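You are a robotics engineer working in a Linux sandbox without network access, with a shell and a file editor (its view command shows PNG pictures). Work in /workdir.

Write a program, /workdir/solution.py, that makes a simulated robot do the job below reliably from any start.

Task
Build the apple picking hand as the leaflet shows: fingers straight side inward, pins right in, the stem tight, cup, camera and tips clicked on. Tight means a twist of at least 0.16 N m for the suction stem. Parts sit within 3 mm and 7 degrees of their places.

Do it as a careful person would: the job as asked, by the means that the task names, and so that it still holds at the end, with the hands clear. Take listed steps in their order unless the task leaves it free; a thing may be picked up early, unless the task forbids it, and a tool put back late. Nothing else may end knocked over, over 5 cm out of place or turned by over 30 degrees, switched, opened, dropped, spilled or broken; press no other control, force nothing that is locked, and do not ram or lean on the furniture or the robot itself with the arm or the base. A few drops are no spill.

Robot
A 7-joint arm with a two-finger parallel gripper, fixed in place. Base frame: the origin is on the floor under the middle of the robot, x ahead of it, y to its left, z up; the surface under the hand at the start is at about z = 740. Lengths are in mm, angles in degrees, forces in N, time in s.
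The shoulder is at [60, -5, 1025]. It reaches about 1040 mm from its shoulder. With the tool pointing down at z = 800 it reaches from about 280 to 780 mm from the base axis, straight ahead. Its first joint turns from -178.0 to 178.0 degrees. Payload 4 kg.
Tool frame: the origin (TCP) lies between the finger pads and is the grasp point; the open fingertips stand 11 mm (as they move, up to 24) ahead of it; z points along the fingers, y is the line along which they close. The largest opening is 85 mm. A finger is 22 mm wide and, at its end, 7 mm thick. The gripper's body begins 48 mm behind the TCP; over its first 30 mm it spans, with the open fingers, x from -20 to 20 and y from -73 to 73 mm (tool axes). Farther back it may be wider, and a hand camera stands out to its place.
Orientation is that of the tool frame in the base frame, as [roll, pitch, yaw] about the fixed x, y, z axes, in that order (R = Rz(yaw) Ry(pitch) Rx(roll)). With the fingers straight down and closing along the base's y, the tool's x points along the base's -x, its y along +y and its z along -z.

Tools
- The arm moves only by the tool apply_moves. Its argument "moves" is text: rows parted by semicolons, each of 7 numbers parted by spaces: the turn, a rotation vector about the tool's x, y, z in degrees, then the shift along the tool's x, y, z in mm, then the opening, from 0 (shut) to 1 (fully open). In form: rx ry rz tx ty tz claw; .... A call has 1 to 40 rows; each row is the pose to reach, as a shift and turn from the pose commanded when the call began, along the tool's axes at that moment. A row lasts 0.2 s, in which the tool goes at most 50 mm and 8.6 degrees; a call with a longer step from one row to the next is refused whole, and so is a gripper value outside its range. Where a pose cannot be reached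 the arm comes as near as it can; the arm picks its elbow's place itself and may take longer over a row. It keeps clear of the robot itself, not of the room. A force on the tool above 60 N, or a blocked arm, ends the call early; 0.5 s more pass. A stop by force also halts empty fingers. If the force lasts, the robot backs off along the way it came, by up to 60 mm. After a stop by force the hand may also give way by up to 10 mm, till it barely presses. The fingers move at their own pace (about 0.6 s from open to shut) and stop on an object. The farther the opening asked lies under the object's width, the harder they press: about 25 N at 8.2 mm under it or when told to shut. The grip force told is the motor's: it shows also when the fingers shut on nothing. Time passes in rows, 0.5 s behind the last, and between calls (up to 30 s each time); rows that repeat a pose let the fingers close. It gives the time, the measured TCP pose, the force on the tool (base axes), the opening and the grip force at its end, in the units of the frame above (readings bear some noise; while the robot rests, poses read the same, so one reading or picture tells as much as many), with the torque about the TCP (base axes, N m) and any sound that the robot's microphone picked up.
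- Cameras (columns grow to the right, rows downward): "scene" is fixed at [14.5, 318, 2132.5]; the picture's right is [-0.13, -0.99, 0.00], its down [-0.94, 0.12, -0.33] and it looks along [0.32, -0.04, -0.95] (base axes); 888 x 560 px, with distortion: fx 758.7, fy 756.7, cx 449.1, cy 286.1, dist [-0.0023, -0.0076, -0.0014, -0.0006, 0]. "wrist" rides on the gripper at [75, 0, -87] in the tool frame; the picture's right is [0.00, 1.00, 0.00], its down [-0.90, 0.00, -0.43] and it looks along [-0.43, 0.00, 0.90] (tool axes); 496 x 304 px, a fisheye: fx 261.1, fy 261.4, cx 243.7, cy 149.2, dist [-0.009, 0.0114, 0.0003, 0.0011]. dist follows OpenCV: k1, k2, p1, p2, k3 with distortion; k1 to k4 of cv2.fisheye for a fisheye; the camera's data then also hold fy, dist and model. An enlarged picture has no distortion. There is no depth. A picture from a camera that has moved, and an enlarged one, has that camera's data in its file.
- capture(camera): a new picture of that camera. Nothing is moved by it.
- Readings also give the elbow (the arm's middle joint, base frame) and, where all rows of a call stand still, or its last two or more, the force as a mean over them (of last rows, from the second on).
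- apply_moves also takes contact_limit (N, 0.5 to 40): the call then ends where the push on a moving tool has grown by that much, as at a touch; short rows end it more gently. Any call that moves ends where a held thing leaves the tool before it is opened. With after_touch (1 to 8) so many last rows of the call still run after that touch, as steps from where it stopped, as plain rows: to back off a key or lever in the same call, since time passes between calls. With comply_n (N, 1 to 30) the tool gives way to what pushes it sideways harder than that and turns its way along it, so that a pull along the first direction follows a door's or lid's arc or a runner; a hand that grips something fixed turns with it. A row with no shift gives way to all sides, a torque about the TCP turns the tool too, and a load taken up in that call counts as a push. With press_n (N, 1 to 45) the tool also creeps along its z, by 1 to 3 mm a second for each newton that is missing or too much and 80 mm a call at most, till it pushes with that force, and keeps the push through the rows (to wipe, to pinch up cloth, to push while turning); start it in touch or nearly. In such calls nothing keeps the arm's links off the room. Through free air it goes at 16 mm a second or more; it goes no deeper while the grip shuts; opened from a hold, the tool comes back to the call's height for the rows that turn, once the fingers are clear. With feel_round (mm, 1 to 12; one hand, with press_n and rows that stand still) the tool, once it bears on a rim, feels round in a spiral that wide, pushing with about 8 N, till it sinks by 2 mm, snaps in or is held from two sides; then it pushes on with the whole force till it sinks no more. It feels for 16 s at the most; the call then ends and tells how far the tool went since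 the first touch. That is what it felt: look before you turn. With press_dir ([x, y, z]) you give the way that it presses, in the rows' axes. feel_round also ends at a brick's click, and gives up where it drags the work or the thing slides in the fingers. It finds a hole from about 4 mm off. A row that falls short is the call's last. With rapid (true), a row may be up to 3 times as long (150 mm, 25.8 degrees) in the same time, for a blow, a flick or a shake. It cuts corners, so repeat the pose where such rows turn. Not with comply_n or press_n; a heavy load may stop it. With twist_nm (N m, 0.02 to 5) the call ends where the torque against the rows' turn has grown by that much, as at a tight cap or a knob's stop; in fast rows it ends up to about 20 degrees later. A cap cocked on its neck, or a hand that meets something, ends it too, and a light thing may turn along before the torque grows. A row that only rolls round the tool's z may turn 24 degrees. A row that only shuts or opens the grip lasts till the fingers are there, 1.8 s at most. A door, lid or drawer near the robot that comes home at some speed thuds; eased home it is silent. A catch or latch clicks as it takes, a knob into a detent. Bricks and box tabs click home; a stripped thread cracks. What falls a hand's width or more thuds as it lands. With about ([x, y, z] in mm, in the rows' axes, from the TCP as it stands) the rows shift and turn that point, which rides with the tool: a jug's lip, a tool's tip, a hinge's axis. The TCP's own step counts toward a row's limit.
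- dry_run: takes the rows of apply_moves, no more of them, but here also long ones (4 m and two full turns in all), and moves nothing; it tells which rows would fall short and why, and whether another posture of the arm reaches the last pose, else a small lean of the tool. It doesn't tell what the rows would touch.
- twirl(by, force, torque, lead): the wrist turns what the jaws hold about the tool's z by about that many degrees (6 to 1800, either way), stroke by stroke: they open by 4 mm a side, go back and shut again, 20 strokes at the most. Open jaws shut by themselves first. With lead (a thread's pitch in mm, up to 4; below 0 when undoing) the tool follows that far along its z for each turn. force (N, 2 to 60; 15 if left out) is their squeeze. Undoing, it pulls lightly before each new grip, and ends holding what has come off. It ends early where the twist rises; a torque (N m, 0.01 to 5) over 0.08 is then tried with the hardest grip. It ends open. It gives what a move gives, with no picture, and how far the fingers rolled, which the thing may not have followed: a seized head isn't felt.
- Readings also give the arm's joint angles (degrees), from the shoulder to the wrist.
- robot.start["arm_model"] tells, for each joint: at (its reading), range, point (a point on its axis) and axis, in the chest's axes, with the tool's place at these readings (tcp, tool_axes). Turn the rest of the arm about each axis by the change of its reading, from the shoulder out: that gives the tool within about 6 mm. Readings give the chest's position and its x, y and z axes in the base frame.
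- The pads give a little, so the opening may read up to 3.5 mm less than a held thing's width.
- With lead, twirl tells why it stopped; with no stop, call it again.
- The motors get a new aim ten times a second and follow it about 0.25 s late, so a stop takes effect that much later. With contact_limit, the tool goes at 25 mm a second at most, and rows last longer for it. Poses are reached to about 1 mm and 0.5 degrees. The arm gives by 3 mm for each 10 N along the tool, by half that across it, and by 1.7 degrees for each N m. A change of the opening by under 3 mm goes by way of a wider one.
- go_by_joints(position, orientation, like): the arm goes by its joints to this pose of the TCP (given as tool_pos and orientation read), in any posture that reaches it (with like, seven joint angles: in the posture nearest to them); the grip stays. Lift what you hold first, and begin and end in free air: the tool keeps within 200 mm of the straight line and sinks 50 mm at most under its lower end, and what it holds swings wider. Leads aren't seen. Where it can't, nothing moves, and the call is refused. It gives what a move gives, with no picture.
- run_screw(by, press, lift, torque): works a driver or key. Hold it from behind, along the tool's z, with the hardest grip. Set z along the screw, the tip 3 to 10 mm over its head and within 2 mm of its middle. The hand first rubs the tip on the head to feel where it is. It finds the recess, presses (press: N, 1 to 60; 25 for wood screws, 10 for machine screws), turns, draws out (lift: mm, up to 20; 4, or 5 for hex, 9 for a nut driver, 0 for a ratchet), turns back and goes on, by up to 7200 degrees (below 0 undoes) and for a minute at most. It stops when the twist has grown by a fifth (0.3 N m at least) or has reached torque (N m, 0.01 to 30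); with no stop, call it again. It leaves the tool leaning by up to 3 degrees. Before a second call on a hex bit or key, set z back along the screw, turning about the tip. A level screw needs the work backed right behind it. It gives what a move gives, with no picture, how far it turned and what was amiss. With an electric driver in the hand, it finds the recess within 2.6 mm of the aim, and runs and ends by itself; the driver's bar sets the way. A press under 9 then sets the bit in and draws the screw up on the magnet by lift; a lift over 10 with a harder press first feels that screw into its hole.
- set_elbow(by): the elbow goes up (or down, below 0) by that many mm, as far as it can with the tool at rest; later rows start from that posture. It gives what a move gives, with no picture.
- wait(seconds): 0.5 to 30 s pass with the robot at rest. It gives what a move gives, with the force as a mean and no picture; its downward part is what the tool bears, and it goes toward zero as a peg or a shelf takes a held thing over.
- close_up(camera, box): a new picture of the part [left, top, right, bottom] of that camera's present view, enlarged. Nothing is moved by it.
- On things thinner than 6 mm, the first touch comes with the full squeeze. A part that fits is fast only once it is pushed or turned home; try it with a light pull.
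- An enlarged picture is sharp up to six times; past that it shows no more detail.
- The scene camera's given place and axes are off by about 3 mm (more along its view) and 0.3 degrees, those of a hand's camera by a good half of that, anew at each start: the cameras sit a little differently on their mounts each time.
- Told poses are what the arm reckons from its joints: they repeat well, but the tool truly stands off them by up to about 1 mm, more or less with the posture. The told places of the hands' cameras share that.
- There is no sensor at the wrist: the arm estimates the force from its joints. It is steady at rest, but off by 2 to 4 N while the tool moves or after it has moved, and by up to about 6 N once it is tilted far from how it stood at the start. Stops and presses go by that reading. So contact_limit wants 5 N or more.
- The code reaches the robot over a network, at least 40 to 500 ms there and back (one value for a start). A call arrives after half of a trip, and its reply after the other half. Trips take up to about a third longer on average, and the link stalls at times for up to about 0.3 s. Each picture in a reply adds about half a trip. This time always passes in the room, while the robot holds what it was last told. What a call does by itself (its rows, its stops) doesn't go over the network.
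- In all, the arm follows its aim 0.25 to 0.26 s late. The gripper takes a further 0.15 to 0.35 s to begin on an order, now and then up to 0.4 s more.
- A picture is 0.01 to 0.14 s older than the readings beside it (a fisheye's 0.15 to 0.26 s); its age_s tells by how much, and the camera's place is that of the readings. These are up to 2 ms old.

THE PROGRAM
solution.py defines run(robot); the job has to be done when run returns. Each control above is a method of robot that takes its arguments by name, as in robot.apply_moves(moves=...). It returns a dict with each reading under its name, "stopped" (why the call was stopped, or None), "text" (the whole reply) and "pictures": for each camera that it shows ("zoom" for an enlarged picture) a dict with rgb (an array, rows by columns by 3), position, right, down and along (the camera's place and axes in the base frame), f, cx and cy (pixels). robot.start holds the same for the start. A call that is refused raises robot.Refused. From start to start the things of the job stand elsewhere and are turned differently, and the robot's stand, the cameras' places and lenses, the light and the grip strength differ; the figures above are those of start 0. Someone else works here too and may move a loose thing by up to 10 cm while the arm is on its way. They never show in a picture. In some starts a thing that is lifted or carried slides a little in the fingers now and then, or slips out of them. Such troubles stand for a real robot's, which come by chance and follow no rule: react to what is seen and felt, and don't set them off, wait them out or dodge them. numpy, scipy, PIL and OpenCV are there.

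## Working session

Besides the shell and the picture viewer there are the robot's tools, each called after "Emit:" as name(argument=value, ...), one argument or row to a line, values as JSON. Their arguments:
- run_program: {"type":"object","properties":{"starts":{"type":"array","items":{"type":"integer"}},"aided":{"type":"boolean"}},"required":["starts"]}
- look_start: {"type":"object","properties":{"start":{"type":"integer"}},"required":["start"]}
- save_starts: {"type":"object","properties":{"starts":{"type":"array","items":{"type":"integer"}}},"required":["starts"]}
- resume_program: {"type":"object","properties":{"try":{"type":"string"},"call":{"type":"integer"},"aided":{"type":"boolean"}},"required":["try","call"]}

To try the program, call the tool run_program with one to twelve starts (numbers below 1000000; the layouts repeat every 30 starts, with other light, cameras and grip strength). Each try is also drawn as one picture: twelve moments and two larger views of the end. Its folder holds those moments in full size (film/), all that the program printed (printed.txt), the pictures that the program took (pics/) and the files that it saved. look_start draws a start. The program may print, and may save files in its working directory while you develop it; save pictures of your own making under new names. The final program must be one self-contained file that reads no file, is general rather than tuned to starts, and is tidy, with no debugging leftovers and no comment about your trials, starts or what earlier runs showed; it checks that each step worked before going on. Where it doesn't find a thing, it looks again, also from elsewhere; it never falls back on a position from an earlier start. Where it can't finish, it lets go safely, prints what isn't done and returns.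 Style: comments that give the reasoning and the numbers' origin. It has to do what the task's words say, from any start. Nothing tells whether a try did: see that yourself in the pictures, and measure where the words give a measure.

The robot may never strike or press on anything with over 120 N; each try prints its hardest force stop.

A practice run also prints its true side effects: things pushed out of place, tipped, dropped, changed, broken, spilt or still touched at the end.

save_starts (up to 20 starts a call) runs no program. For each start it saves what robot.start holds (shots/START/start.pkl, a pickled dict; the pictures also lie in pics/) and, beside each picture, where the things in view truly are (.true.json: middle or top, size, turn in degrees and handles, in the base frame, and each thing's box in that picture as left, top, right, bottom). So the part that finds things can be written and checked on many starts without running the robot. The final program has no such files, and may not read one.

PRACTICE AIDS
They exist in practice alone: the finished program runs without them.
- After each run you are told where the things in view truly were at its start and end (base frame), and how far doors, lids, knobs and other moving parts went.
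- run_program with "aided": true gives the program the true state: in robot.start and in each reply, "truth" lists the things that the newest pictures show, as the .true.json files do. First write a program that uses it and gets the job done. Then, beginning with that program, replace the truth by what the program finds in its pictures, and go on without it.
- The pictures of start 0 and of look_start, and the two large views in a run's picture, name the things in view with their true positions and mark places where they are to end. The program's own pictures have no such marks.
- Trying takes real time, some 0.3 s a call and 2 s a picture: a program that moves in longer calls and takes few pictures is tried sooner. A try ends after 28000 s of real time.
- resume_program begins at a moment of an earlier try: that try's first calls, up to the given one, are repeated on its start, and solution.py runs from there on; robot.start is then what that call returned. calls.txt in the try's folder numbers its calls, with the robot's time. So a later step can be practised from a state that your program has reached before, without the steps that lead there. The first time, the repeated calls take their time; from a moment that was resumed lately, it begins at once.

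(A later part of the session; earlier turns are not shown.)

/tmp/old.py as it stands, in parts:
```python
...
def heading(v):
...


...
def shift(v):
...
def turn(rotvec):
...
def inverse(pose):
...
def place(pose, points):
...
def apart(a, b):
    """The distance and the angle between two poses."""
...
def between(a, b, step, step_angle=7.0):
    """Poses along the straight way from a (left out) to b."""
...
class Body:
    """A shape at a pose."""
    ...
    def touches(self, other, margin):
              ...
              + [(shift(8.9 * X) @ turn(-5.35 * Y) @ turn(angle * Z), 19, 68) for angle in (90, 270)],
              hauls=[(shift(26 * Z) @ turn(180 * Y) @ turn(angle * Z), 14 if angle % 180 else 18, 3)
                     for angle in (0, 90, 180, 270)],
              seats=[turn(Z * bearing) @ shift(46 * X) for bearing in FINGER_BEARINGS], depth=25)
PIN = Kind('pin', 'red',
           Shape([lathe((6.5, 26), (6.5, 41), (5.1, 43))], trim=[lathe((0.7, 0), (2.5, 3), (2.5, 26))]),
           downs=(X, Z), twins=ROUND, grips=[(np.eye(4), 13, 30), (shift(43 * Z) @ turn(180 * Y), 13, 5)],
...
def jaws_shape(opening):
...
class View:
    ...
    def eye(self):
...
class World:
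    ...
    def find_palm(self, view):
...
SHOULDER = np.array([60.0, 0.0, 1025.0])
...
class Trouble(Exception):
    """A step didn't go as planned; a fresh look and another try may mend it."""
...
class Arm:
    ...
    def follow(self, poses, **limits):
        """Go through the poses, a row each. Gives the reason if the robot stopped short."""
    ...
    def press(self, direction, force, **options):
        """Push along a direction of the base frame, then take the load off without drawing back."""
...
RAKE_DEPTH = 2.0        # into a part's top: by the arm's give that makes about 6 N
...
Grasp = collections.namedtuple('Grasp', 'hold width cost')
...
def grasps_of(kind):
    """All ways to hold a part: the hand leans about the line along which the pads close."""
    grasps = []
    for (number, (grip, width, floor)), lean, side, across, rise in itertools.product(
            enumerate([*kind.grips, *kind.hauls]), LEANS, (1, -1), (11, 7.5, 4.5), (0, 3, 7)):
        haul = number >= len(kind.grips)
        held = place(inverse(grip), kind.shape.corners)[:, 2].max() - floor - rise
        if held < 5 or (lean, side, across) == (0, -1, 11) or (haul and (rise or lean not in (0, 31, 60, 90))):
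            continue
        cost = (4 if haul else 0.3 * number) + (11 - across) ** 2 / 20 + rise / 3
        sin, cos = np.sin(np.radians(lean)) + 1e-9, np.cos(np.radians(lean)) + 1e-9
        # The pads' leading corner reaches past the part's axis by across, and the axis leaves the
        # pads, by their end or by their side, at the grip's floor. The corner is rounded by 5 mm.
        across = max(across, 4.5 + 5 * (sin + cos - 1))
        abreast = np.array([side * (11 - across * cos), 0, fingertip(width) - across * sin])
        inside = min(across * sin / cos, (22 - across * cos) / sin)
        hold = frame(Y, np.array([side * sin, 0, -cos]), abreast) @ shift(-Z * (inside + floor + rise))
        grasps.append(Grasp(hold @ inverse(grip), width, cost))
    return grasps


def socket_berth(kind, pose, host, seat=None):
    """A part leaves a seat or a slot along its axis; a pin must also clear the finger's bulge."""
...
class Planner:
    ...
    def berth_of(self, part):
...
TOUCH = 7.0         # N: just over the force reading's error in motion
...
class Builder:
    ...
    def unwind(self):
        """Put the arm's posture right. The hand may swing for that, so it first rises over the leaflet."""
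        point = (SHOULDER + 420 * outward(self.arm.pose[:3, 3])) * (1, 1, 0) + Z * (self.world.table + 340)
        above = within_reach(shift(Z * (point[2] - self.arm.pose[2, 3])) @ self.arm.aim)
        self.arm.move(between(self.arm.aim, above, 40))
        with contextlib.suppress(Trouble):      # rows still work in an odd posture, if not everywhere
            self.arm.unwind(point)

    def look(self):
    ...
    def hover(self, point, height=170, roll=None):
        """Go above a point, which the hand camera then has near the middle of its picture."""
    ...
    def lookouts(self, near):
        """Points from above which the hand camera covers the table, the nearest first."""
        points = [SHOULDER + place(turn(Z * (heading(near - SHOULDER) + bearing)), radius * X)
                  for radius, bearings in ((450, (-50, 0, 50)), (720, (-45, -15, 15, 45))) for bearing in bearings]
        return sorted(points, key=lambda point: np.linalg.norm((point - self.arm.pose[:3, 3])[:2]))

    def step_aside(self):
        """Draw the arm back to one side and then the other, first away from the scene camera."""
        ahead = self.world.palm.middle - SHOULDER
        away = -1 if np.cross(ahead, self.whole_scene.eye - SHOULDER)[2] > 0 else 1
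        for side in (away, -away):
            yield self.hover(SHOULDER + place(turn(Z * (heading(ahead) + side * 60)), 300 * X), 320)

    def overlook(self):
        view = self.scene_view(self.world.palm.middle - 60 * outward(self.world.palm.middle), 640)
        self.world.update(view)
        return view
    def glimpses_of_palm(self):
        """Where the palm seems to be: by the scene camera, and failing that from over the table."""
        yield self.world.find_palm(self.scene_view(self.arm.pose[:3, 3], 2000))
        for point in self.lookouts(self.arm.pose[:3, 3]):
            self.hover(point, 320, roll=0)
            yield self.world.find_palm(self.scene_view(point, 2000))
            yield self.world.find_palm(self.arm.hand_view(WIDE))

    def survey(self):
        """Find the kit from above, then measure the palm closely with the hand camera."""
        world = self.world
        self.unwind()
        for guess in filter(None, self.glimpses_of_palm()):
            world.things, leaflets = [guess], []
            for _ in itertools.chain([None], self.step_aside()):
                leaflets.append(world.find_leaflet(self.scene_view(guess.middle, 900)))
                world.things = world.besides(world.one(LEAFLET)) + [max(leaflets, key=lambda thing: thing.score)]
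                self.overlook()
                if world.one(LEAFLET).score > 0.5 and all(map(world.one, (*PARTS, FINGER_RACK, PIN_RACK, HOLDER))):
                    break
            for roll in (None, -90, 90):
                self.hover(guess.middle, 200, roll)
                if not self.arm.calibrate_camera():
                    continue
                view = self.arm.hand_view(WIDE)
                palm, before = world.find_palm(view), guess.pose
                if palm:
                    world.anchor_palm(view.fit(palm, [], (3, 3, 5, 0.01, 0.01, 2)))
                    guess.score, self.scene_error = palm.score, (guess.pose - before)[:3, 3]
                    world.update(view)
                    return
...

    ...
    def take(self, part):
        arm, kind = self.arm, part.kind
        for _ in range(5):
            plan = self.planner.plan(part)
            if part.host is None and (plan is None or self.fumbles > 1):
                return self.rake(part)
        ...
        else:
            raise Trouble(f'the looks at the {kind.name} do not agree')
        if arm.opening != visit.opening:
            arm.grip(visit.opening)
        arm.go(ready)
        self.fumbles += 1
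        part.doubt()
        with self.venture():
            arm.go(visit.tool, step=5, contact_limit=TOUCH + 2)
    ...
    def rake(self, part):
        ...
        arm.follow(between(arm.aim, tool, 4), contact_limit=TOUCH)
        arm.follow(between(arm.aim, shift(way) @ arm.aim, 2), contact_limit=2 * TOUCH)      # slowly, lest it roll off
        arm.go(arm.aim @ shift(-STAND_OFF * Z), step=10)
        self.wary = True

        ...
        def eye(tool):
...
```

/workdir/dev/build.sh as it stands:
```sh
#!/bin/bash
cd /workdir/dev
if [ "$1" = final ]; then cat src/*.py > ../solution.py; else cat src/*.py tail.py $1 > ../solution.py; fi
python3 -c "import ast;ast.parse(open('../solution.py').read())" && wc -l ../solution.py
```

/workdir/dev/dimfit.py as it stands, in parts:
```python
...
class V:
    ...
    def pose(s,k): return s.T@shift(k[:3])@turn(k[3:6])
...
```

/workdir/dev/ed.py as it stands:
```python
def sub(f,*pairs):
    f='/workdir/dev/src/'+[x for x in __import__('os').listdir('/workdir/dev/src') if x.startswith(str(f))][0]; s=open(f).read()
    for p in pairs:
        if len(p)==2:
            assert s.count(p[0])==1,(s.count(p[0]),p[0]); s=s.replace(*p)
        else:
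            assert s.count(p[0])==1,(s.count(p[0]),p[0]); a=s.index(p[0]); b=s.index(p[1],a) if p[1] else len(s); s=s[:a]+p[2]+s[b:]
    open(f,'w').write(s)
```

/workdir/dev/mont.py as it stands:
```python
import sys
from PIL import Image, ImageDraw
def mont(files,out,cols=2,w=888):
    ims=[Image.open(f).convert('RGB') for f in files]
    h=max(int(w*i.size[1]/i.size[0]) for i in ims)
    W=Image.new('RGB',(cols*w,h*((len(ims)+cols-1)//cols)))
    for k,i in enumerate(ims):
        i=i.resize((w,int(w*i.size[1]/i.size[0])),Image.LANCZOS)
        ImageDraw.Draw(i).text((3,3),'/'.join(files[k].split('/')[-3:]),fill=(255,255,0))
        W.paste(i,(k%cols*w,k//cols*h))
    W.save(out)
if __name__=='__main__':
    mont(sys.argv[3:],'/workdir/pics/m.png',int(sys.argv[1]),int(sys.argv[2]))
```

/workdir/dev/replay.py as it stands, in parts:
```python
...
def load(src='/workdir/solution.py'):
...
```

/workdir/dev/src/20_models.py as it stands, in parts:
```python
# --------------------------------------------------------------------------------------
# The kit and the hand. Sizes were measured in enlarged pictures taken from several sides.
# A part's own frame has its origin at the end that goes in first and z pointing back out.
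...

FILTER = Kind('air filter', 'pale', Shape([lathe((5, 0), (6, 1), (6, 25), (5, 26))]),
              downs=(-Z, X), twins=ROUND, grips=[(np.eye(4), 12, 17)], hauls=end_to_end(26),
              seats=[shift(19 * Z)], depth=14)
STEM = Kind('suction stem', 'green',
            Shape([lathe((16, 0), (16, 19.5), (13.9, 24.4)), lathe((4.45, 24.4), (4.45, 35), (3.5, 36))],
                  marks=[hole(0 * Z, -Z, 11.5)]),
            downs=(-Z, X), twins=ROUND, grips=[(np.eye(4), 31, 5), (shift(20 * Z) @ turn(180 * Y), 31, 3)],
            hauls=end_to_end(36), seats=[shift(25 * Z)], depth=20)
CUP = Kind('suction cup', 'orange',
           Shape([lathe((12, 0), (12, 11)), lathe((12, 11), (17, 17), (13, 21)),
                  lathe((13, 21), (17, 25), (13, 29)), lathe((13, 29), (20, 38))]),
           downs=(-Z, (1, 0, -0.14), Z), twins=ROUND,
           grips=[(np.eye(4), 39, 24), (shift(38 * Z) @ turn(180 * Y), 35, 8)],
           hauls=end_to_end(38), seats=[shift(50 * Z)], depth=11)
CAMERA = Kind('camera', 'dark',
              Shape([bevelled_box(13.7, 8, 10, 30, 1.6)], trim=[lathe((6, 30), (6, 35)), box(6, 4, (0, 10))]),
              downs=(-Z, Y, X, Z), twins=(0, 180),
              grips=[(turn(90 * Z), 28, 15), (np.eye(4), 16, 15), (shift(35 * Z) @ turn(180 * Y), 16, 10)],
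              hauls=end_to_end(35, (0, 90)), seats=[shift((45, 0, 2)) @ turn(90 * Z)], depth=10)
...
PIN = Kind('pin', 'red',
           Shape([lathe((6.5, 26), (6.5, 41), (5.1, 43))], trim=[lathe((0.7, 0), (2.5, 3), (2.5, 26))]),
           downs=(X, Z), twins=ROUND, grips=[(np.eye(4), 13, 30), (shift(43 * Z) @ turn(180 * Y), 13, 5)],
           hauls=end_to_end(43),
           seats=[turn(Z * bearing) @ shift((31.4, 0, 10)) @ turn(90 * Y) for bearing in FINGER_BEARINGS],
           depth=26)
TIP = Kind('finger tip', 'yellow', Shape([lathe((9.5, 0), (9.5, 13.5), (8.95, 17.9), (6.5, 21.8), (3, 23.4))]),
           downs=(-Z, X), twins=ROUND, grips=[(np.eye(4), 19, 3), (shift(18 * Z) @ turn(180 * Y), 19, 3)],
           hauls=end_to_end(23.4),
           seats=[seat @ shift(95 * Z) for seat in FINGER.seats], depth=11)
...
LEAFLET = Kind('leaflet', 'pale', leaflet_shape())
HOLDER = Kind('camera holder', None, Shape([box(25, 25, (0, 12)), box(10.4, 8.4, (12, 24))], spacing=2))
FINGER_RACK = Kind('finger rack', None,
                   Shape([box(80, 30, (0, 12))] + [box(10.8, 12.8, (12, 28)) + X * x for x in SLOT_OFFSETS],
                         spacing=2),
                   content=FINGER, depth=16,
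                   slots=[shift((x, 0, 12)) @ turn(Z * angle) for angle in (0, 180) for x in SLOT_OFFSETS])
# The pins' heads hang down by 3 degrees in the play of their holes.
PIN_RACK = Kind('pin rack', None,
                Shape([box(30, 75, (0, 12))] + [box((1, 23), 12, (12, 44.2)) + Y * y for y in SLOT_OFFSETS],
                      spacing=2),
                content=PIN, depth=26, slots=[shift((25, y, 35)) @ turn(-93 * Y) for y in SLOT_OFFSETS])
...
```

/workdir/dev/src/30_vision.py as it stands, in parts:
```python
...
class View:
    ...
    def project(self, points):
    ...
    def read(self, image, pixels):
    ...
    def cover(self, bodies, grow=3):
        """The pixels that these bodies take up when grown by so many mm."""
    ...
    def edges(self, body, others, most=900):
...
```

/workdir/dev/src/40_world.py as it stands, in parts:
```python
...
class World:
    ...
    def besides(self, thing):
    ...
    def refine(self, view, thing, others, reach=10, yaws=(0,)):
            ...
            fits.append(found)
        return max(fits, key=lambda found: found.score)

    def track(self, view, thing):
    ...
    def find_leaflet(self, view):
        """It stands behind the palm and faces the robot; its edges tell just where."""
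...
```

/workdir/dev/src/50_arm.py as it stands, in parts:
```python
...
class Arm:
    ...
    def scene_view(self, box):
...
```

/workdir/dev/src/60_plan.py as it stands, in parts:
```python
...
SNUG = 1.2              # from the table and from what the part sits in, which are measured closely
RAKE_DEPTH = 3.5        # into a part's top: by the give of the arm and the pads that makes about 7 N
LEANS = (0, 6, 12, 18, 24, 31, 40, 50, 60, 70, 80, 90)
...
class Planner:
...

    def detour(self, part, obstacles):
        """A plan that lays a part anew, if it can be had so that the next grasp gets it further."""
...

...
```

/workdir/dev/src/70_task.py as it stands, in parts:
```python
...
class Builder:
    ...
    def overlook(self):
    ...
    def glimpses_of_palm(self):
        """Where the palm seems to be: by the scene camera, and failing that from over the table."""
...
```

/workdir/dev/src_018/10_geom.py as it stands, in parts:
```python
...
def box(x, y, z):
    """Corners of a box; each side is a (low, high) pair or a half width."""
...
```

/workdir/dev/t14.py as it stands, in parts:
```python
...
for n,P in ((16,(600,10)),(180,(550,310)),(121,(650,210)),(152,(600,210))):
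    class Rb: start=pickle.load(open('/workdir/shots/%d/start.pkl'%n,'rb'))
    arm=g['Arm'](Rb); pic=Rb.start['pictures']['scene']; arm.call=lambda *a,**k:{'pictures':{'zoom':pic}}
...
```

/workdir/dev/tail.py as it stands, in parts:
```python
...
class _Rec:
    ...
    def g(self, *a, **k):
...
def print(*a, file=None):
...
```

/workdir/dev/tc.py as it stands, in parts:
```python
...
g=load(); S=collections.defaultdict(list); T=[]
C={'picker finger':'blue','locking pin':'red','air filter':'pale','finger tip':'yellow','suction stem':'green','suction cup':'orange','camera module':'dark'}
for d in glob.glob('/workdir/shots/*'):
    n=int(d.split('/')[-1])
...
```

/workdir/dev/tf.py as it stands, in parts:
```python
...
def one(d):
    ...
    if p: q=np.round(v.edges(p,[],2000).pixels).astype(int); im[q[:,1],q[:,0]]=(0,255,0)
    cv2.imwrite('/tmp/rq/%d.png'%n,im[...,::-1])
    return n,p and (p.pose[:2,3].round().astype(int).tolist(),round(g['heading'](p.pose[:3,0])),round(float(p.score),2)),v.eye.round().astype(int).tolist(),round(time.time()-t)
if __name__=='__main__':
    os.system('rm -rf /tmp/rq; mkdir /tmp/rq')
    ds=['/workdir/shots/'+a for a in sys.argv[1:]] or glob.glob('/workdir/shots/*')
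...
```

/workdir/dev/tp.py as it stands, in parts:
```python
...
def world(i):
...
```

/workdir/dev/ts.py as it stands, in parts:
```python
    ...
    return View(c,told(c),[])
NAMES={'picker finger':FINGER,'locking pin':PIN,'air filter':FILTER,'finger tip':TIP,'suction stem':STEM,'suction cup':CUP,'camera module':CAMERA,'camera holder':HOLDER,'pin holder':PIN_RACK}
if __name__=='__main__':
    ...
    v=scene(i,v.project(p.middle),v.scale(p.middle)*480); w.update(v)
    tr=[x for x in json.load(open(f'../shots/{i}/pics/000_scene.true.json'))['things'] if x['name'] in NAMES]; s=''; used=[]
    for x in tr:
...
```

```bash
cd /workdir/dev; cat > tg.py <<'E'
"""offline check of the scene survey on saved starts"""
import sys,glob,os,pickle,time,json,numpy as np,cv2,multiprocessing as mp
def one(d):
    cv2.setNumThreads(1); g={}; exec(''.join(open(f).read() for f in sorted(glob.glob('/workdir/dev/src/*.py'))),g); n=int(d.split('/')[-1])
    class Rb:
        start=pickle.load(open(d+'/start.pkl','rb')); Refused=KeyError
        def close_up(camera,box):
            c=dict(Rb.start['pictures']['scene']); K=np.array([[c['f'],0,c['cx']],[0,c['fy'],c['cy']],[0,0,1]]); K2=K.copy(); K2[1,1]=c['f']
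            K2[:2,2]-=box[:2]; K2[:2]*=888/(box[2]-box[0])
            c['rgb']=cv2.undistort(c['rgb'],K,np.array(c['dist']),None,K2); c['f'],c['cx'],c['cy']=K2[0,0],K2[0,2],K2[1,2]; return {'pictures':{'zoom':c}}
    b=g['Builder'](Rb); w=b.world; p=next(b.glimpses_of_palm())
    if not p: return n,'no palm'
    w.things=[p]; w.things.append(w.find_leaflet(b.scene_view(p.middle,900))); v=b.overlook()
    N=dict(zip(('picker finger','locking pin','air filter','finger tip','suction stem','suction cup','camera module','camera holder','pin holder','finger holder','leaflet'),[g[k] for k in 'FINGER PIN FILTER TIP STEM CUP CAMERA HOLDER PIN_RACK FINGER_RACK LEAFLET'.split()]))
    s=''; used=[]
    for x in json.load(open(d+'/pics/000_scene.true.json'))['things']:
        if x['name'] not in N: continue
        c=[(np.linalg.norm(t.middle-x['centre']),k) for k,t in enumerate(w.things) if t.kind is N[x['name']]]
        if c and min(c)[0]<(30 if x['name']=='leaflet' else 20): used.append(w.things[min(c)[1]])
        else: s+=' MISS '+x['name']+('(arm)' if v.read(v.cover(v.screens,5),v.project(np.array(x['centre']))) else '')
    s+=''.join(' EXTRA %s %.2f'%(t.kind.name,t.score) for t in w.things if t not in used and t.kind in g['PARTS'])
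    s+=''.join(' NO '+g[k].name for k in ('HOLDER','PIN_RACK','FINGER_RACK') if not w.one(g[k]))
    L=w.one(g['LEAFLET']); im=v.rgb.copy()
    for t in w.things: q=np.round(v.edges(t,w.besides(t),2000).pixels).astype(int); im[q[:,1],q[:,0]]=(0,255,0)
    cv2.imwrite('/tmp/rq/%d.png'%n,im[...,::-1])
    return n,'L%s %d %.2f'%((L.middle-p.middle)[:2].round().astype(int),g['heading'](L.pose[:3,0]),L.score)+s
if __name__=='__main__':
    os.system('rm -rf /tmp/rq; mkdir /tmp/rq')
    res=mp.Pool(2,maxtasksperchild=6).map(one,['/workdir/shots/'+a for a in sys.argv[1:]] or glob.glob('/workdir/shots/*'),chunksize=1)
    for l in sorted({r[0]%30 for r in res}): print(' | '.join('%d %s'%r for r in sorted(res) if r[0]%30==l))
E
OMP_NUM_THREADS=1 python3 tg.py | tr -s ' '
```

```text
0 L[ 244 -130] -2 0.78 | 120 L[ 242 -131] -2 0.76 MISS camera module(arm) | 150 L[ 245 -130] -2 0.92 MISS picker finger(arm) MISS picker finger(arm) MISS picker finger MISS finger tip(arm) MISS finger tip(arm) MISS finger tip(arm) MISS finger holder(arm) NO finger rack | 180 L[ 245 -129] -2 0.85
1 L[263 2] 0 0.76 | 121 L[265 0] -1 1.00 MISS air filter(arm) MISS suction stem(arm) MISS suction cup(arm) NO camera holder | 151 L[267 0] 0 0.59 | 181 L[263 0] 0 0.78
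2 L[230 108] 2 1.00 | 122 L[228 107] 2 0.79 MISS locking pin(arm) MISS camera holder(arm) NO camera holder | 152 no palm | 182 L[230 106] 2 0.70 MISS camera holder(arm) NO camera holder
3 L[268 109] -4 1.00 | 123 L[268 108] -4 1.00 MISS locking pin MISS locking pin(arm) MISS locking pin(arm) MISS suction stem(arm) MISS suction cup(arm) MISS camera module(arm) MISS pin holder(arm) MISS camera holder(arm) EXTRA pin 0.78 NO camera holder NO pin rack | 153 L[268 110] -4 0.91 | 183 L[269 107] -4 0.81
4 L[231 -40] -1 0.64 | 124 L[232 -40] -2 1.00 MISS camera holder(arm) NO camera holder | 154 L[231 -41] -1 0.62 | 184 L[229 -40] -2 0.63 EXTRA air filter 0.49
5 L[271 -1] 1 0.74 MISS finger tip(arm) | 125 L[270 0] 0 0.87 | 155 L[267 0] 1 0.54 MISS camera holder(arm) NO camera holder | 185 L[271 2] 1 0.84 MISS finger tip
6 L[281 53] -7 0.61 | 126 L[282 51] -8 1.00 | 156 L[283 49] -8 0.89 MISS air filter(arm) MISS suction stem(arm) MISS suction cup(arm) MISS camera module(arm) MISS camera holder(arm) NO camera holder | 186 L[282 51] -8 0.93
7 L[271 -3] -3 0.70 | 127 L[272 -4] -1 0.71 MISS camera holder(arm) NO camera holder | 157 L[274 -5] -3 0.77 | 187 L[272 -5] -2 0.54 MISS camera module(arm) NO camera holder
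8 L[ 241 -119] -26 0.80 | 128 L[ 244 -117] -26 0.71 | 158 L[ 240 -119] -25 0.71 | 188 L[ 243 -118] -26 0.81
9 L[237 95] 6 0.65 | 129 L[236 95] 6 0.74 | 159 L[235 94] 6 0.55 | 189 L[234 93] 7 0.57 MISS locking pin(arm) MISS suction cup(arm) MISS camera holder(arm) NO camera holder
10 L[311 -28] -2 0.77 | 130 L[311 -28] -2 0.66 MISS suction cup(arm) MISS camera module(arm) MISS camera holder(arm) NO camera holder | 160 L[310 -27] -2 0.58
11 L[215 -28] 4 0.65 MISS suction cup(arm) MISS camera holder(arm) NO camera holder | 131 L[208 -27] 4 0.82 MISS locking pin(arm) MISS camera holder(arm) NO camera holder | 161 L[212 -29] 4 0.62 EXTRA air filter 0.43
12 L[237 68] -1 0.81 MISS suction stem MISS suction cup(arm) MISS camera module(arm) | 132 L[235 68] 0 0.61 MISS suction stem(arm) MISS suction cup(arm) MISS camera module(arm) | 162 L[238 70] -1 1.00
13 L[245 93] 4 0.72 MISS air filter | 133 L[248 93] 3 0.64 MISS picker finger(arm) MISS picker finger(arm) MISS finger tip(arm) MISS finger tip(arm) MISS finger tip(arm) MISS finger holder(arm) | 163 L[249 93] 3 0.73 MISS picker finger(arm) MISS finger tip(arm)
14 L[315 20] 0 0.92 MISS camera holder(arm) EXTRA air filter 0.78 NO camera holder | 134 L[314 20] 0 0.82 MISS camera holder(arm) NO camera holder | 164 L[317 18] 0 0.63
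15 L[253 78] 7 0.71 | 45 L[256 80] 6 0.83 MISS camera module(arm) | 75 L[256 83] 7 0.79 | 105 L[256 80] 6 0.85
16 L[264 48] -4 0.76 MISS picker finger MISS finger tip | 46 L[263 46] -4 0.69 | 76 L[261 44] -4 0.71 | 106 L[264 42] -4 0.76 | 136 L[258 42] -3 0.69 MISS locking pin MISS locking pin(arm) MISS locking pin(arm) MISS suction stem(arm) MISS suction cup(arm) MISS pin holder(arm) NO camera holder NO pin rack | 166 L[261 43] -5 0.65 MISS locking pin MISS locking pin(arm) MISS locking pin(arm) MISS air filter(arm) MISS suction stem(arm) MISS suction cup(arm) EXTRA pin 0.83 NO camera holder NO pin rack
17 L[215 74] 0 0.60 | 47 L[216 73] 0 0.49 MISS locking pin MISS locking pin(arm) MISS locking pin(arm) MISS suction stem(arm) MISS suction cup(arm) MISS camera module(arm) MISS pin holder(arm) NO camera holder NO pin rack | 77 L[218 76] -1 0.64 MISS finger tip(arm) | 107 L[221 74] -1 0.77
18 L[261 83] 5 0.70 | 48 L[259 84] 4 0.69 | 78 L[261 86] 5 0.77 MISS finger tip(arm)
19 L[281 122] -3 0.74 MISS finger tip(arm) MISS finger tip(arm) MISS finger tip(arm) | 49 L[279 119] -3 0.70 | 79 L[282 117] -3 0.68
```

```bash
cd /workdir/dev; W=150 ./lg.sh 019_start74 146 152;  W=150 ./lg.sh 019_start74 180 185; P="FAULT|SAY|RAKE|PLAN|PUT|TUMB|INSERT" ./lg.sh 019_start74 | awk '$1>290 && $1<440' | cut -c1-125; cd /workdir/runs/019_start74; python3 /workdir/dev/mont.py 3 560 v157_look.jpg v180_look.jpg $(ls v42*_look.jpg | head -1)
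```

```text
 146 pic wrist 104
UPDATE rack:0.95 nger:1.00 | n 18
PLAN finger [700.13 418.72 751.03 0.01 -0.01 -98.81] tilt 18 roll -131 cost 0.3 2.7 open 34.4 hold [ 21.58 0. 90.4 177.78 -0. -28.16] to palm
 147 mv{2} t 359.0 [696.0 395.5 890.9] F [-0.6 0.0 -1.1] w 34.3/0 
 148 mv{11 cl: 9.0} t 361.8 [698.9 412.3 843.6] F [-1.2 -0.8 -1.3] w 34.3/0 
 149 mv{2} t 363.2 [699.0 412.1 843.6] F [-0.4 -1.2 -1.2] w 18.4/28 
 150 mv{5} t 364.9 [699.8 412.0 867.8] F [-1.1 -1.9 -4.4] w 18.4/29 
PUT finger tilt 18 roll 44 at [627.05 155.99 883.65] open 34.4 palm
 151 mv{20} t 368.5 [691.8 352.7 993.5] F [-0.2 0.2 -1.8] w 0.0/23 thud stopped in row 14: the held thing left the tool; the commanded pose is now the
SAY Trying again since the arm stopped in row 14: the held thing left the tool.
 152 mv{2} t 369.9 [691.9 353.1 993.8] F [1.8 -0.4 -1.6] w 26.9/0 
SAY Trying again since the finger slipped out of the fingers.
 180 pic wrist 104
UPDATE nger:0.93L | n 18
PLAN finger [720.4 279.59 746.05 92.94 -50.2 92.97] tilt 30 roll 100 cost 4.6 2.5 open 34 hold [ 15.92 -0. 14.24 -90. -0. 155.88] to None
 181 mv{2} t 455.8 [710.2 295.4 809.6] F [0.8 -0.2 -1.2] w 34.3/0 
 182 mv{12 cl: 9.0} t 458.8 [724.3 273.9 766.9] F [1.4 1.1 -1.8] w 34.3/0 
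 183 mv{2} t 460.2 [724.1 273.9 766.6] F [1.4 1.7 -1.1] w 22.1/28 
 184 mv{2} t 461.6 [724.1 273.9 766.7] F [1.7 1.5 -0.6] w 34.0/0 
 185 mv{8} t 463.8 [710.0 295.6 809.5] F [3.3 -1.2 -0.7] w 34.0/0 
SAY Trying again since the jaws did not close on the finger.
291 PLAN finger [706.66 256.25 745.62 93.99 -48.37 94.66] tilt 0 roll 104 cost 6.1 1.1 open 34 hold [ 12. -0. 21.24 -127.28 -
295 PUT finger tilt 0 roll 81 at [ 477.83 -128.3 770.02] open 34 None
298 PUT finger tilt 2 roll 81 at [ 478.49 -127.44 771.15] open 34 None
300 PUT finger tilt 2 roll 81 at [ 478.43 -127.42 771.15] open 34 None
307 PLAN finger [ 554.84 110.44 791.07 -0.47 0.06 -179.95] tilt 0 roll -12 cost 0.0 0.4 open 34.4 hold [ -0. 0. 93.73 0. 180.
310 PLAN finger [ 554.84 110.44 791.07 -0.47 0.06 -179.95] tilt 0 roll -12 cost 0.0 0.0 open 34.4 hold [ -0. 0. 93.73 0. 180.
314 PUT finger tilt 0 roll -134 at [623.81 150.36 884.6 ] open 34.4 palm
317 PUT finger tilt 0 roll -135 at [624.48 150.12 883.67] open 34.4 palm
322 INSERT finger 0.73 []
328 PLAN finger [ 484.66 -117.9 744.85 48.23 -79.22 50.99] tilt 48 roll -88 cost 0.6 3.0 open 34.4 hold [-42.5 0. 77.82 0. 14
331 PLAN finger [ 482.91 -117.21 746.1 49.92 -79.6 49.92] tilt 50 roll 91 cost 0.9 5.1 open 34.4 hold [ 42.5 0. 77.82 169.14 
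335 PLAN finger [ 483.08 -116.66 745.06 49.38 -78.61 50.27] tilt 48 roll -89 cost 0.6 3.2 open 34.4 hold [-42.5 0. 77.82 0. 1
339 PLAN finger [ 483.27 -116.83 746.04 49.79 -79.66 49.79] tilt 49 roll 90 cost 0.9 5.1 open 34.4 hold [ 42.5 0. 77.82 169.1
343 PLAN finger [ 482.9 -116.66 745.07 49.45 -78.57 50.19] tilt 48 roll -89 cost 0.6 3.2 open 34.4 hold [-42.5 0. 77.82 0. 14
347 SAY the looks at the finger do not agree.
350 PLAN finger [ 483.84 -117.07 745.16 49.73 -78.55 50.03] tilt 49 roll -89 cost 2.1 3.0 open 34.4 hold [-41.25 0. 77.82 0. 
353 PLAN finger [ 482.98 -117.61 745.95 49.81 -79.59 49.84] tilt 49 roll 91 cost 0.9 5.1 open 34.4 hold [ 42.5 0. 77.82 169.1
357 PLAN finger [ 482.79 -116.67 745.04 49.53 -78.49 50.26] tilt 48 roll -88 cost 0.6 3.2 open 34.4 hold [-42.5 0. 77.82 0. 1
361 PLAN finger [ 482.75 -117.72 745.95 49.85 -79.63 49.86] tilt 49 roll 91 cost 0.9 5.1 open 34.4 hold [ 42.5 0. 77.82 169.1
365 PLAN finger [ 483.11 -116.76 744.96 49.43 -78.47 50.24] tilt 48 roll -89 cost 0.6 3.2 open 34.4 hold [-42.5 0. 77.82 0. 1
369 SAY the looks at the finger do not agree.
372 PLAN finger [ 483.82 -116.47 745.13 49.5 -78.7 50.21] tilt 49 roll -89 cost 2.1 3.0 open 34.4 hold [-41.25 0. 77.82 0. 14
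375 PLAN finger [ 483.7 -116.31 746.22 49.57 -79.99 49.99] tilt 50 roll 90 cost 0.9 5.2 open 34.4 hold [ 42.5 0. 77.82 169.14
379 PLAN finger [ 483.15 -117.17 745. 49.42 -78.52 50.32] tilt 48 roll -88 cost 0.6 3.2 open 34.4 hold [-42.5 0. 77.82 0. 140
383 PLAN finger [ 483.41 -116.15 746.22 49.87 -79.71 49.92] tilt 50 roll 90 cost 0.9 5.1 open 34.4 hold [ 42.5 0. 77.82 169.1
387 PLAN finger [ 482.78 -116.8 744.92 49.44 -78.41 50.31] tilt 48 roll -88 cost 0.6 3.1 open 34.4 hold [-42.5 0. 77.82 0. 14
391 SAY the looks at the finger do not agree.
394 PLAN finger [ 484.1 -116.64 745.2 49.62 -78.72 50.19] tilt 49 roll -89 cost 2.1 3.0 open 34.4 hold [-41.25 0. 77.82 0. 14
397 PLAN finger [ 483.3 -116.71 746.11 49.83 -79.64 49.83] tilt 50 roll 90 cost 0.9 5.1 open 34.4 hold [ 42.5 0. 77.82 169.14
401 PLAN finger [ 482.97 -116.51 745. 49.42 -78.53 50.33] tilt 48 roll -88 cost 0.6 3.2 open 34.4 hold [-42.5 0. 77.82 0. 140
405 PLAN finger [ 482.84 -117.35 745.97 49.86 -79.63 49.86] tilt 50 roll 91 cost 0.9 5.1 open 34.4 hold [ 42.5 0. 77.82 169.1
409 PLAN finger [ 483.3 -117.08 744.97 49.38 -78.5 50.25] tilt 48 roll -89 cost 0.6 3.2 open 34.4 hold [-42.5 0. 77.82 0. 140
413 SAY the looks at the finger do not agree.
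416 PLAN finger [ 483.76 -116.64 745.16 49.7 -78.61 50.16] tilt 49 roll -89 cost 2.1 3.0 open 34.4 hold [-41.25 0. 77.82 0. 1
419 PLAN finger [ 483.29 -117.05 746.08 49.83 -79.63 49.83] tilt 49 roll 90 cost 0.9 5.1 open 34.4 hold [ 42.5 0. 77.82 169.1
423 PLAN finger [ 482.96 -117.13 744.89 49.38 -78.4 50.27] tilt 48 roll -88 cost 0.6 3.1 open 34.4 hold [-42.5 0. 77.82 0. 14
427 PLAN finger [ 483.28 -116.68 746.16 49.88 -79.62 49.88] tilt 50 roll 90 cost 0.9 5.1 open 34.4 hold [ 42.5 0. 77.82 169.1
431 PLAN finger [ 483.01 -116.96 744.92 49.37 -78.43 50.28] tilt 48 roll -88 cost 0.6 3.1 open 34.4 hold [-42.5 0. 77.82 0. 1
435 SAY the looks at the finger do not agree.
438 PLAN finger [ 483.95 -116.61 745.2 49.61 -78.71 50.15] tilt 49 roll -89 cost 2.1 3.0 open 34.4 hold [-41.25 0. 77.82 0. 1
```

View /workdir/pics/m.png

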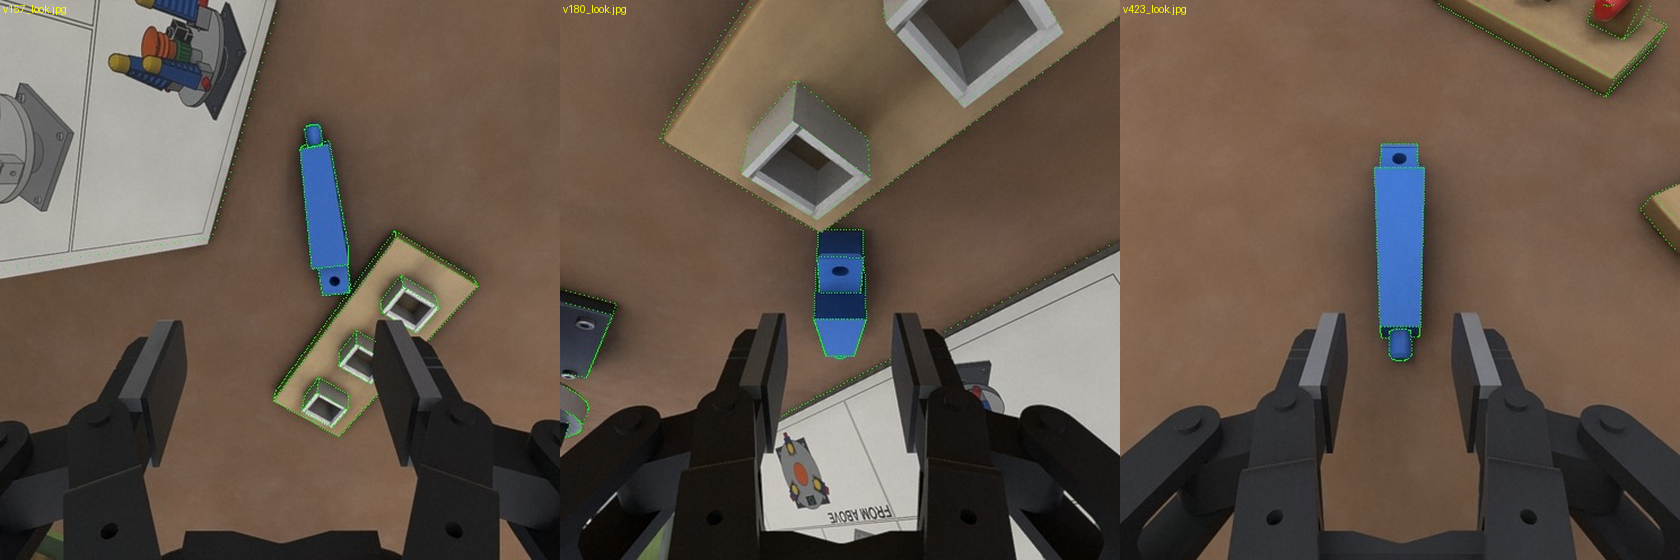

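```bash
cd /workdir/dev; W=150 ./lg.sh 019_start74 204 208;  W=150 ./lg.sh 019_start74 279 282; echo; W=150 ./lg.sh 019_start18 278 290; echo;  W=150 ./lg.sh 019_start19 106 132 | grep -v PALM
```

```text
 204 mv{2} t 504.2 [749.1 235.0 909.3] F [-0.1 0.5 -0.8] w 0.0/22 
 205 mv{20} t 508.8 [737.9 215.0 830.4] F [-1.6 -0.2 0.1] w 0.0/22 
 206 mv{14 cl: 7.0} t 512.4 [749.2 234.1 788.2] F [-2.6 -3.7 0.9] w 0.0/22 CONTACT 14
 207 mv{17 cl: 14.0} t 516.5 [734.5 207.6 787.7] F [1.1 0.7 -2.8] w 0.0/22 
 208 mv{7} t 518.5 [723.6 189.7 833.1] F [-3.8 0.4 -2.1] w 0.0/21 
 279 mv{20} t 677.3 [737.0 213.1 829.9] F [-0.8 -1.3 0.6] w 0.0/21 
 280 mv{14 cl: 7.0} t 680.8 [749.0 231.8 788.2] F [-0.5 -1.3 3.8] w 0.0/22 
 281 mv{17 cl: 14.0} t 684.8 [733.9 207.4 788.4] F [-1.1 1.0 3.8] w 0.0/19 
 282 mv{7} t 686.8 [722.8 187.0 830.0] F [-0.8 -0.1 -0.9] w 0.0/22 

 278 pic wrist 104
UPDATE rack:0.95 tip:0.98 | n 18
PLAN finger tip [485.01 318.86 738.82 0. 0. 0.38] tilt 0 roll -81 cost 0.0 0.1 open 35 hold [ -0. 0. 28.71 0. 180. 0. ] to palm
 279 mv{2} t 709.1 [484.2 318.7 909.3] F [-1.4 -1.0 -1.0] w 34.8/0 
 280 mv{8} t 711.6 [484.3 318.9 817.7] F [1.1 -1.6 -0.7] w 34.8/0 
 281 pic wrist 104
UPDATE tip:1.00 | n 18
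PLAN finger tip [484.93 318.74 738.83 0. 0. 0.43] tilt 0 roll -81 cost 0.0 0.0 open 35 hold [ -0. 0. 28.71 0. 180. 0. ] to palm
 282 mv{2} t 714.2 [484.3 318.9 817.9] F [1.0 -1.4 -0.8] w 34.8/0 
 283 mv{12 cl: 9.0} t 717.5 [485.1 318.1 767.4] F [1.8 -0.7 -1.6] w 34.8/0 
 284 mv{2} t 719.3 [485.1 318.2 767.6] F [1.4 -0.8 -1.7] w 0.0/26 
 285 mv{2} t 721.0 [485.1 318.2 767.6] F [1.3 -0.5 -1.7] w 34.8/0 
 286 mv{8} t 723.4 [484.9 318.6 817.8] F [0.0 -2.8 -1.9] w 34.8/0 
SAY Trying again since the jaws did not close on the finger tip.
 287 mv{8} t 725.9 [484.6 318.4 908.5] F [-1.8 0.2 -1.7] w 34.8/0 
 288 mv{2} t 727.6 [484.7 318.3 908.6] F [-2.1 0.2 -1.3] w 60.0/0 
 289 pic wrist 104
UPDATE rack:0.83 tip:0.91 | n 18
 290 mv{7} t 730.6 [555.2 355.2 908.6] F [0.3 0.6 -1.9] w 60.0/0 

 106 mv{15} t 316.4 [681.4 233.9 892.9] F [-1.7 2.5 1.1] w 34.8/0 
 107 pic wrist 104
UPDATE rack:0.92 nger:0.99 nger:0.91 nger:0.89 | n 18
PLAN finger [683.24 241.78 750.26 0.02 -0.02 -96.14] tilt 6 roll 62 cost 0.0 0.1 open 34.4 hold [ -7.17 0. 93.36 0. 174. 0. ] to palm
 108 mv{2} t 319.1 [683.1 234.0 893.5] F [-2.5 1.8 1.2] w 34.8/0 
 109 mv{11 cl: 9.0} t 322.1 [682.5 239.1 843.9] F [-0.7 0.3 0.0] w 34.8/0 
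 110 mv{2} t 324.0 [682.6 239.1 844.3] F [-0.9 -0.1 1.6] w 18.5/24 
 111 mv{6} t 326.1 [682.4 239.2 868.0] F [-2.3 1.3 -0.9] w 18.5/24 
PUT finger tilt 6 roll 108 at [624.33 118.28 883.94] open 34.4 palm
 112 mv{14} t 329.7 [624.5 117.9 976.9] F [-1.4 2.9 -0.8] w 18.5/24 
 113 pic wrist 144
HELD finger moved [-0.02 -0.18 -0.04 -0.82 -0.07 -0.43] foot [-0.11 0.96 -0.06] match 0.78
PUT finger tilt 6 roll 108 at [625.32 118.47 883.89] open 34.4 palm
 114 mv{6} t 332.3 [624.8 118.5 916.6] F [-2.3 2.3 0.9] w 17.9/24 
 115 mv{3 cl: 9.0} t 333.8 [625.5 118.6 910.8] F [-1.6 1.2 0.9] w 17.9/24 
 116 mv{12 cl: 7.0} t 337.2 [625.7 118.8 888.0] F [-2.4 1.2 1.1] w 17.9/24 CONTACT 12
 117 mv{8 press_n: 14.0} t 339.6 [626.2 118.9 887.8] F [-5.3 0.2 14.1] w 17.9/24 
 118 mv{2} t 340.8 [625.9 119.0 887.9] F [-1.8 1.0 7.0] w 17.9/24 
 119 mv{8 press_n: 14.0 feel_round: 3} t 358.0 [627.3 120.3 887.9] F [-7.4 -1.3 9.2] w 17.9/23 
 120 mv{2} t 359.2 [626.9 120.2 887.9] F [-3.7 -1.2 5.9] w 17.9/24 
INSERT finger 4.01 []
 121 mv{5} t 361.1 [624.3 120.5 913.8] F [-1.8 2.7 -0.4] w 17.9/24 
SAY Trying again since the finger did not go in.
PUT finger tilt 6 roll 108 at [625.32 118.47 883.89] open 34.4 palm
 122 mv{6} t 363.1 [624.6 120.0 974.4] F [-2.5 1.0 -0.9] w 17.9/24 
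 123 pic wrist 144
HELD finger moved [ 1.03 0.21 1.71 1.43 -0.57 0.23] foot [ 0.29 -1.71 1.64] match 0.79
PUT finger tilt 6 roll 108 at [625.59 117.26 885.45] open 34.4 palm
 124 mv{2} t 369.0 [625.5 116.8 978.5] F [-3.0 1.5 0.3] w 17.9/24 
 125 pic wrist 144
HELD finger moved [-0.16 -0. -0.08 -0. -0.54 0.02] foot [-0.9 -0. -0.15] match 0.80
PUT finger tilt 7 roll 108 at [625.67 116.65 885.38] open 34.4 palm
 126 mv{6} t 371.8 [625.0 117.1 917.8] F [-0.9 0.4 2.5] w 17.9/24 
 127 mv{3 cl: 9.0} t 373.2 [625.9 116.2 912.4] F [-0.4 1.9 0.2] w 17.9/24 
 128 mv{12 cl: 7.0} t 376.4 [625.6 117.0 887.7] F [-2.7 1.6 5.0] w 17.9/24 
 129 mv{8 press_n: 14.0} t 378.8 [625.9 117.2 887.6] F [-5.4 0.8 13.7] w 17.9/23 
 130 mv{2} t 380.1 [625.1 116.7 887.7] F [-0.5 2.0 6.8] w 17.9/24 
INSERT finger 2.22 []
 131 mv{2} t 382.1 [625.2 116.7 887.9] F [0.2 1.6 1.2] w 34.1/0 
 132 mv{6} t 384.1 [627.1 110.7 933.3] F [-1.1 0.6 0.4] w 34.1/0 
```

```bash
cd /workdir/dev; cat > e8.py <<'E'
from ed import sub
sub(20,
("""              hauls=[(shift(26 * Z) @ turn(180 * Y) @ turn(angle * Z), 14 if angle % 180 else 18, 3)
                     for angle in (0, 90, 180, 270)],
""","""              hauls=[(shift(26 * Z) @ turn(180 * Y) @ turn(angle * Z), 14 if angle % 180 else 18, 3)
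                     for angle in (0, 90, 180, 270)]
              + [(shift(40 * Z) @ turn(flip * Y) @ turn(angle * Z), 21.5, -10)
                 for flip in (0, 180) for angle in (0, 180)],
"""))
sub(60,
("RAKE_DEPTH = 3.5        # into a part's top: by the give of the arm and the pads that makes about 7 N","RAKE_DEPTH = 2.0        # under the point of touch: by the arm's give that makes about 6 N"),
("""        grasps.append(Grasp(hold @ inverse(grip), width, cost))
    return grasps
""","""        grasps.append(Grasp(hold @ inverse(grip), width, cost))
    # The jaws must not meet a wider stretch of the part first.
    return [grasp for grasp in grasps
            if not Body(kind.shape, grasp.hold).touches(Body(jaws_shape(grasp.width + 3), np.eye(4)), 0)]
"""),
("""    def detour(self""","""    def revise(self, plan):
        \"\"\"The same plan for a part that has been seen anew, as long as the hand all but fits; else None.\"\"\"
        part = plan.part
        options = [option for option in self.options(part.kind, plan.grasp, [self.berth_of(part)])
                   if apart(option[2], plan.visit.tool)[1] < 7]
        visit = self.visit(part.kind, plan.grasp, options, self.world.besides(part), -1)
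        return visit and plan._replace(visit=visit._replace(opening=plan.visit.opening))

    def detour(self"""))
sub(70,
("""        arm, kind = self.arm, part.kind
        for _ in range(5):
            plan = self.planner.plan(part)
""","""        arm, kind, plan = self.arm, part.kind, None
        for looks in range(5):
            # Looks from two sides differ by a millimetre, and each might favour a grasp from the other.
            plan = (looks > 1 and self.planner.revise(plan._replace(part=part))) or self.planner.plan(part)
"""),
("""        else:
            raise Trouble(f'the looks at""","""        else:
            self.fumbles += 1
            raise Trouble(f'the looks at"""),
("""        arm.follow(between(arm.aim, shift(way) @ arm.aim, 2), contact_limit=2 * TOUCH)      # slowly, lest it roll off
""","""        bearing = shift(-RAKE_DEPTH * Z) @ arm.press(-Z, TOUCH)
        # It goes slowly, lest a round part roll off.
        arm.follow([bearing] + between(bearing, shift(way) @ bearing, 2), contact_limit=2 * TOUCH)
"""),
("""        for side in (away, -away):
            yield self.hover(SHOULDER + place(turn(Z * (heading(ahead) + side * 60)), 300 * X), 320)
""","""        for side in (away, -away):
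            bearing = np.clip(heading(ahead) + side * 60, -70, 70)      # a mast may stand beside the robot
            with contextlib.suppress(Trouble):
                self.hover(SHOULDER + place(turn(Z * bearing), 300 * X), 320)
            yield
"""),
("""            self.hover(point, 320, roll=0)
            yield self.world.find_palm(self.scene""","""            with contextlib.suppress(Trouble):
                self.hover(point, 320, roll=0)
            yield self.world.find_palm(self.scene"""),
("""                self.hover(guess.middle, 200, roll)
""","""                with contextlib.suppress(Trouble):
                    self.hover(guess.middle, 200, roll)
"""),
("""        points = [SHOULDER + place(turn(Z * (heading(near - SHOULDER) + bearing)), radius * X)
""","""        points = [SHOULDER + place(turn(Z * np.clip(heading(near - SHOULDER) + bearing, -75, 75)), radius * X)
"""))
sub(40,
("""        return max(fits, key=lambda found: found.score)
""","""        return fits[-1] if fits[-1].score > fits[0].score + 0.05 else fits[0]
"""))
E
python3 e8.py; ./build.sh; cat > t16.py <<'E'
from replay import *
g=load(); o=load('/tmp/old.py')
for k,ko in zip(g['PARTS'],o['PARTS']):
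    a=g['grasps_of'](k); b=o['grasps_of'](ko)
    lost=[x for x in b if not any(np.allclose(x.hold,y.hold) for y in a)]
    print(k.name,len(b),len(a),sorted({(round(x.cost,1),x.width,round(g['angle_between'](x.hold[:3,2],-g['Z']))) for x in lost})[:12])
E
python3 t16.py; sed -i "s/for run,n,kind in \[.*/for run,n,kind in [('018_start69',274,'FINGER'),('019_start74',158,'FINGER'),('019_start74',180,'FINGER'),('019_start74',335,'FINGER')]:/" t11.py; python3 t11.py
```

```text
2194 ../solution.py
air filter 188 188 []
suction stem 472 472 []
suction cup 472 472 []
camera 731 731 []
finger 944 1004 [(4.6, 14, 120), (4.6, 14, 149), (4.6, 18, 120), (4.6, 18, 149), (6.1, 14, 120), (6.1, 14, 149), (6.1, 18, 120), (6.1, 18, 149)]
pin 472 472 []
finger tip 472 472 []
[713. 291. 749.] [ 0.73 -0.68 -0.04] -> None 9s
[465. 356. 749.] [-0.71  0.7  -0.04] -> palm 1s
[754. 291. 753.] [ 0.5  -0.87  0.01] -> None 10s
[749. 235. 753.] [ 0.55 -0.83  0.01] -> None 4s
[ 461. -165.  753.] [-0.43 -0.9   0.  ] -> palm 3s
[ 460. -165.  753.] [-0.44 -0.9  -0.  ] -> palm 1s
```

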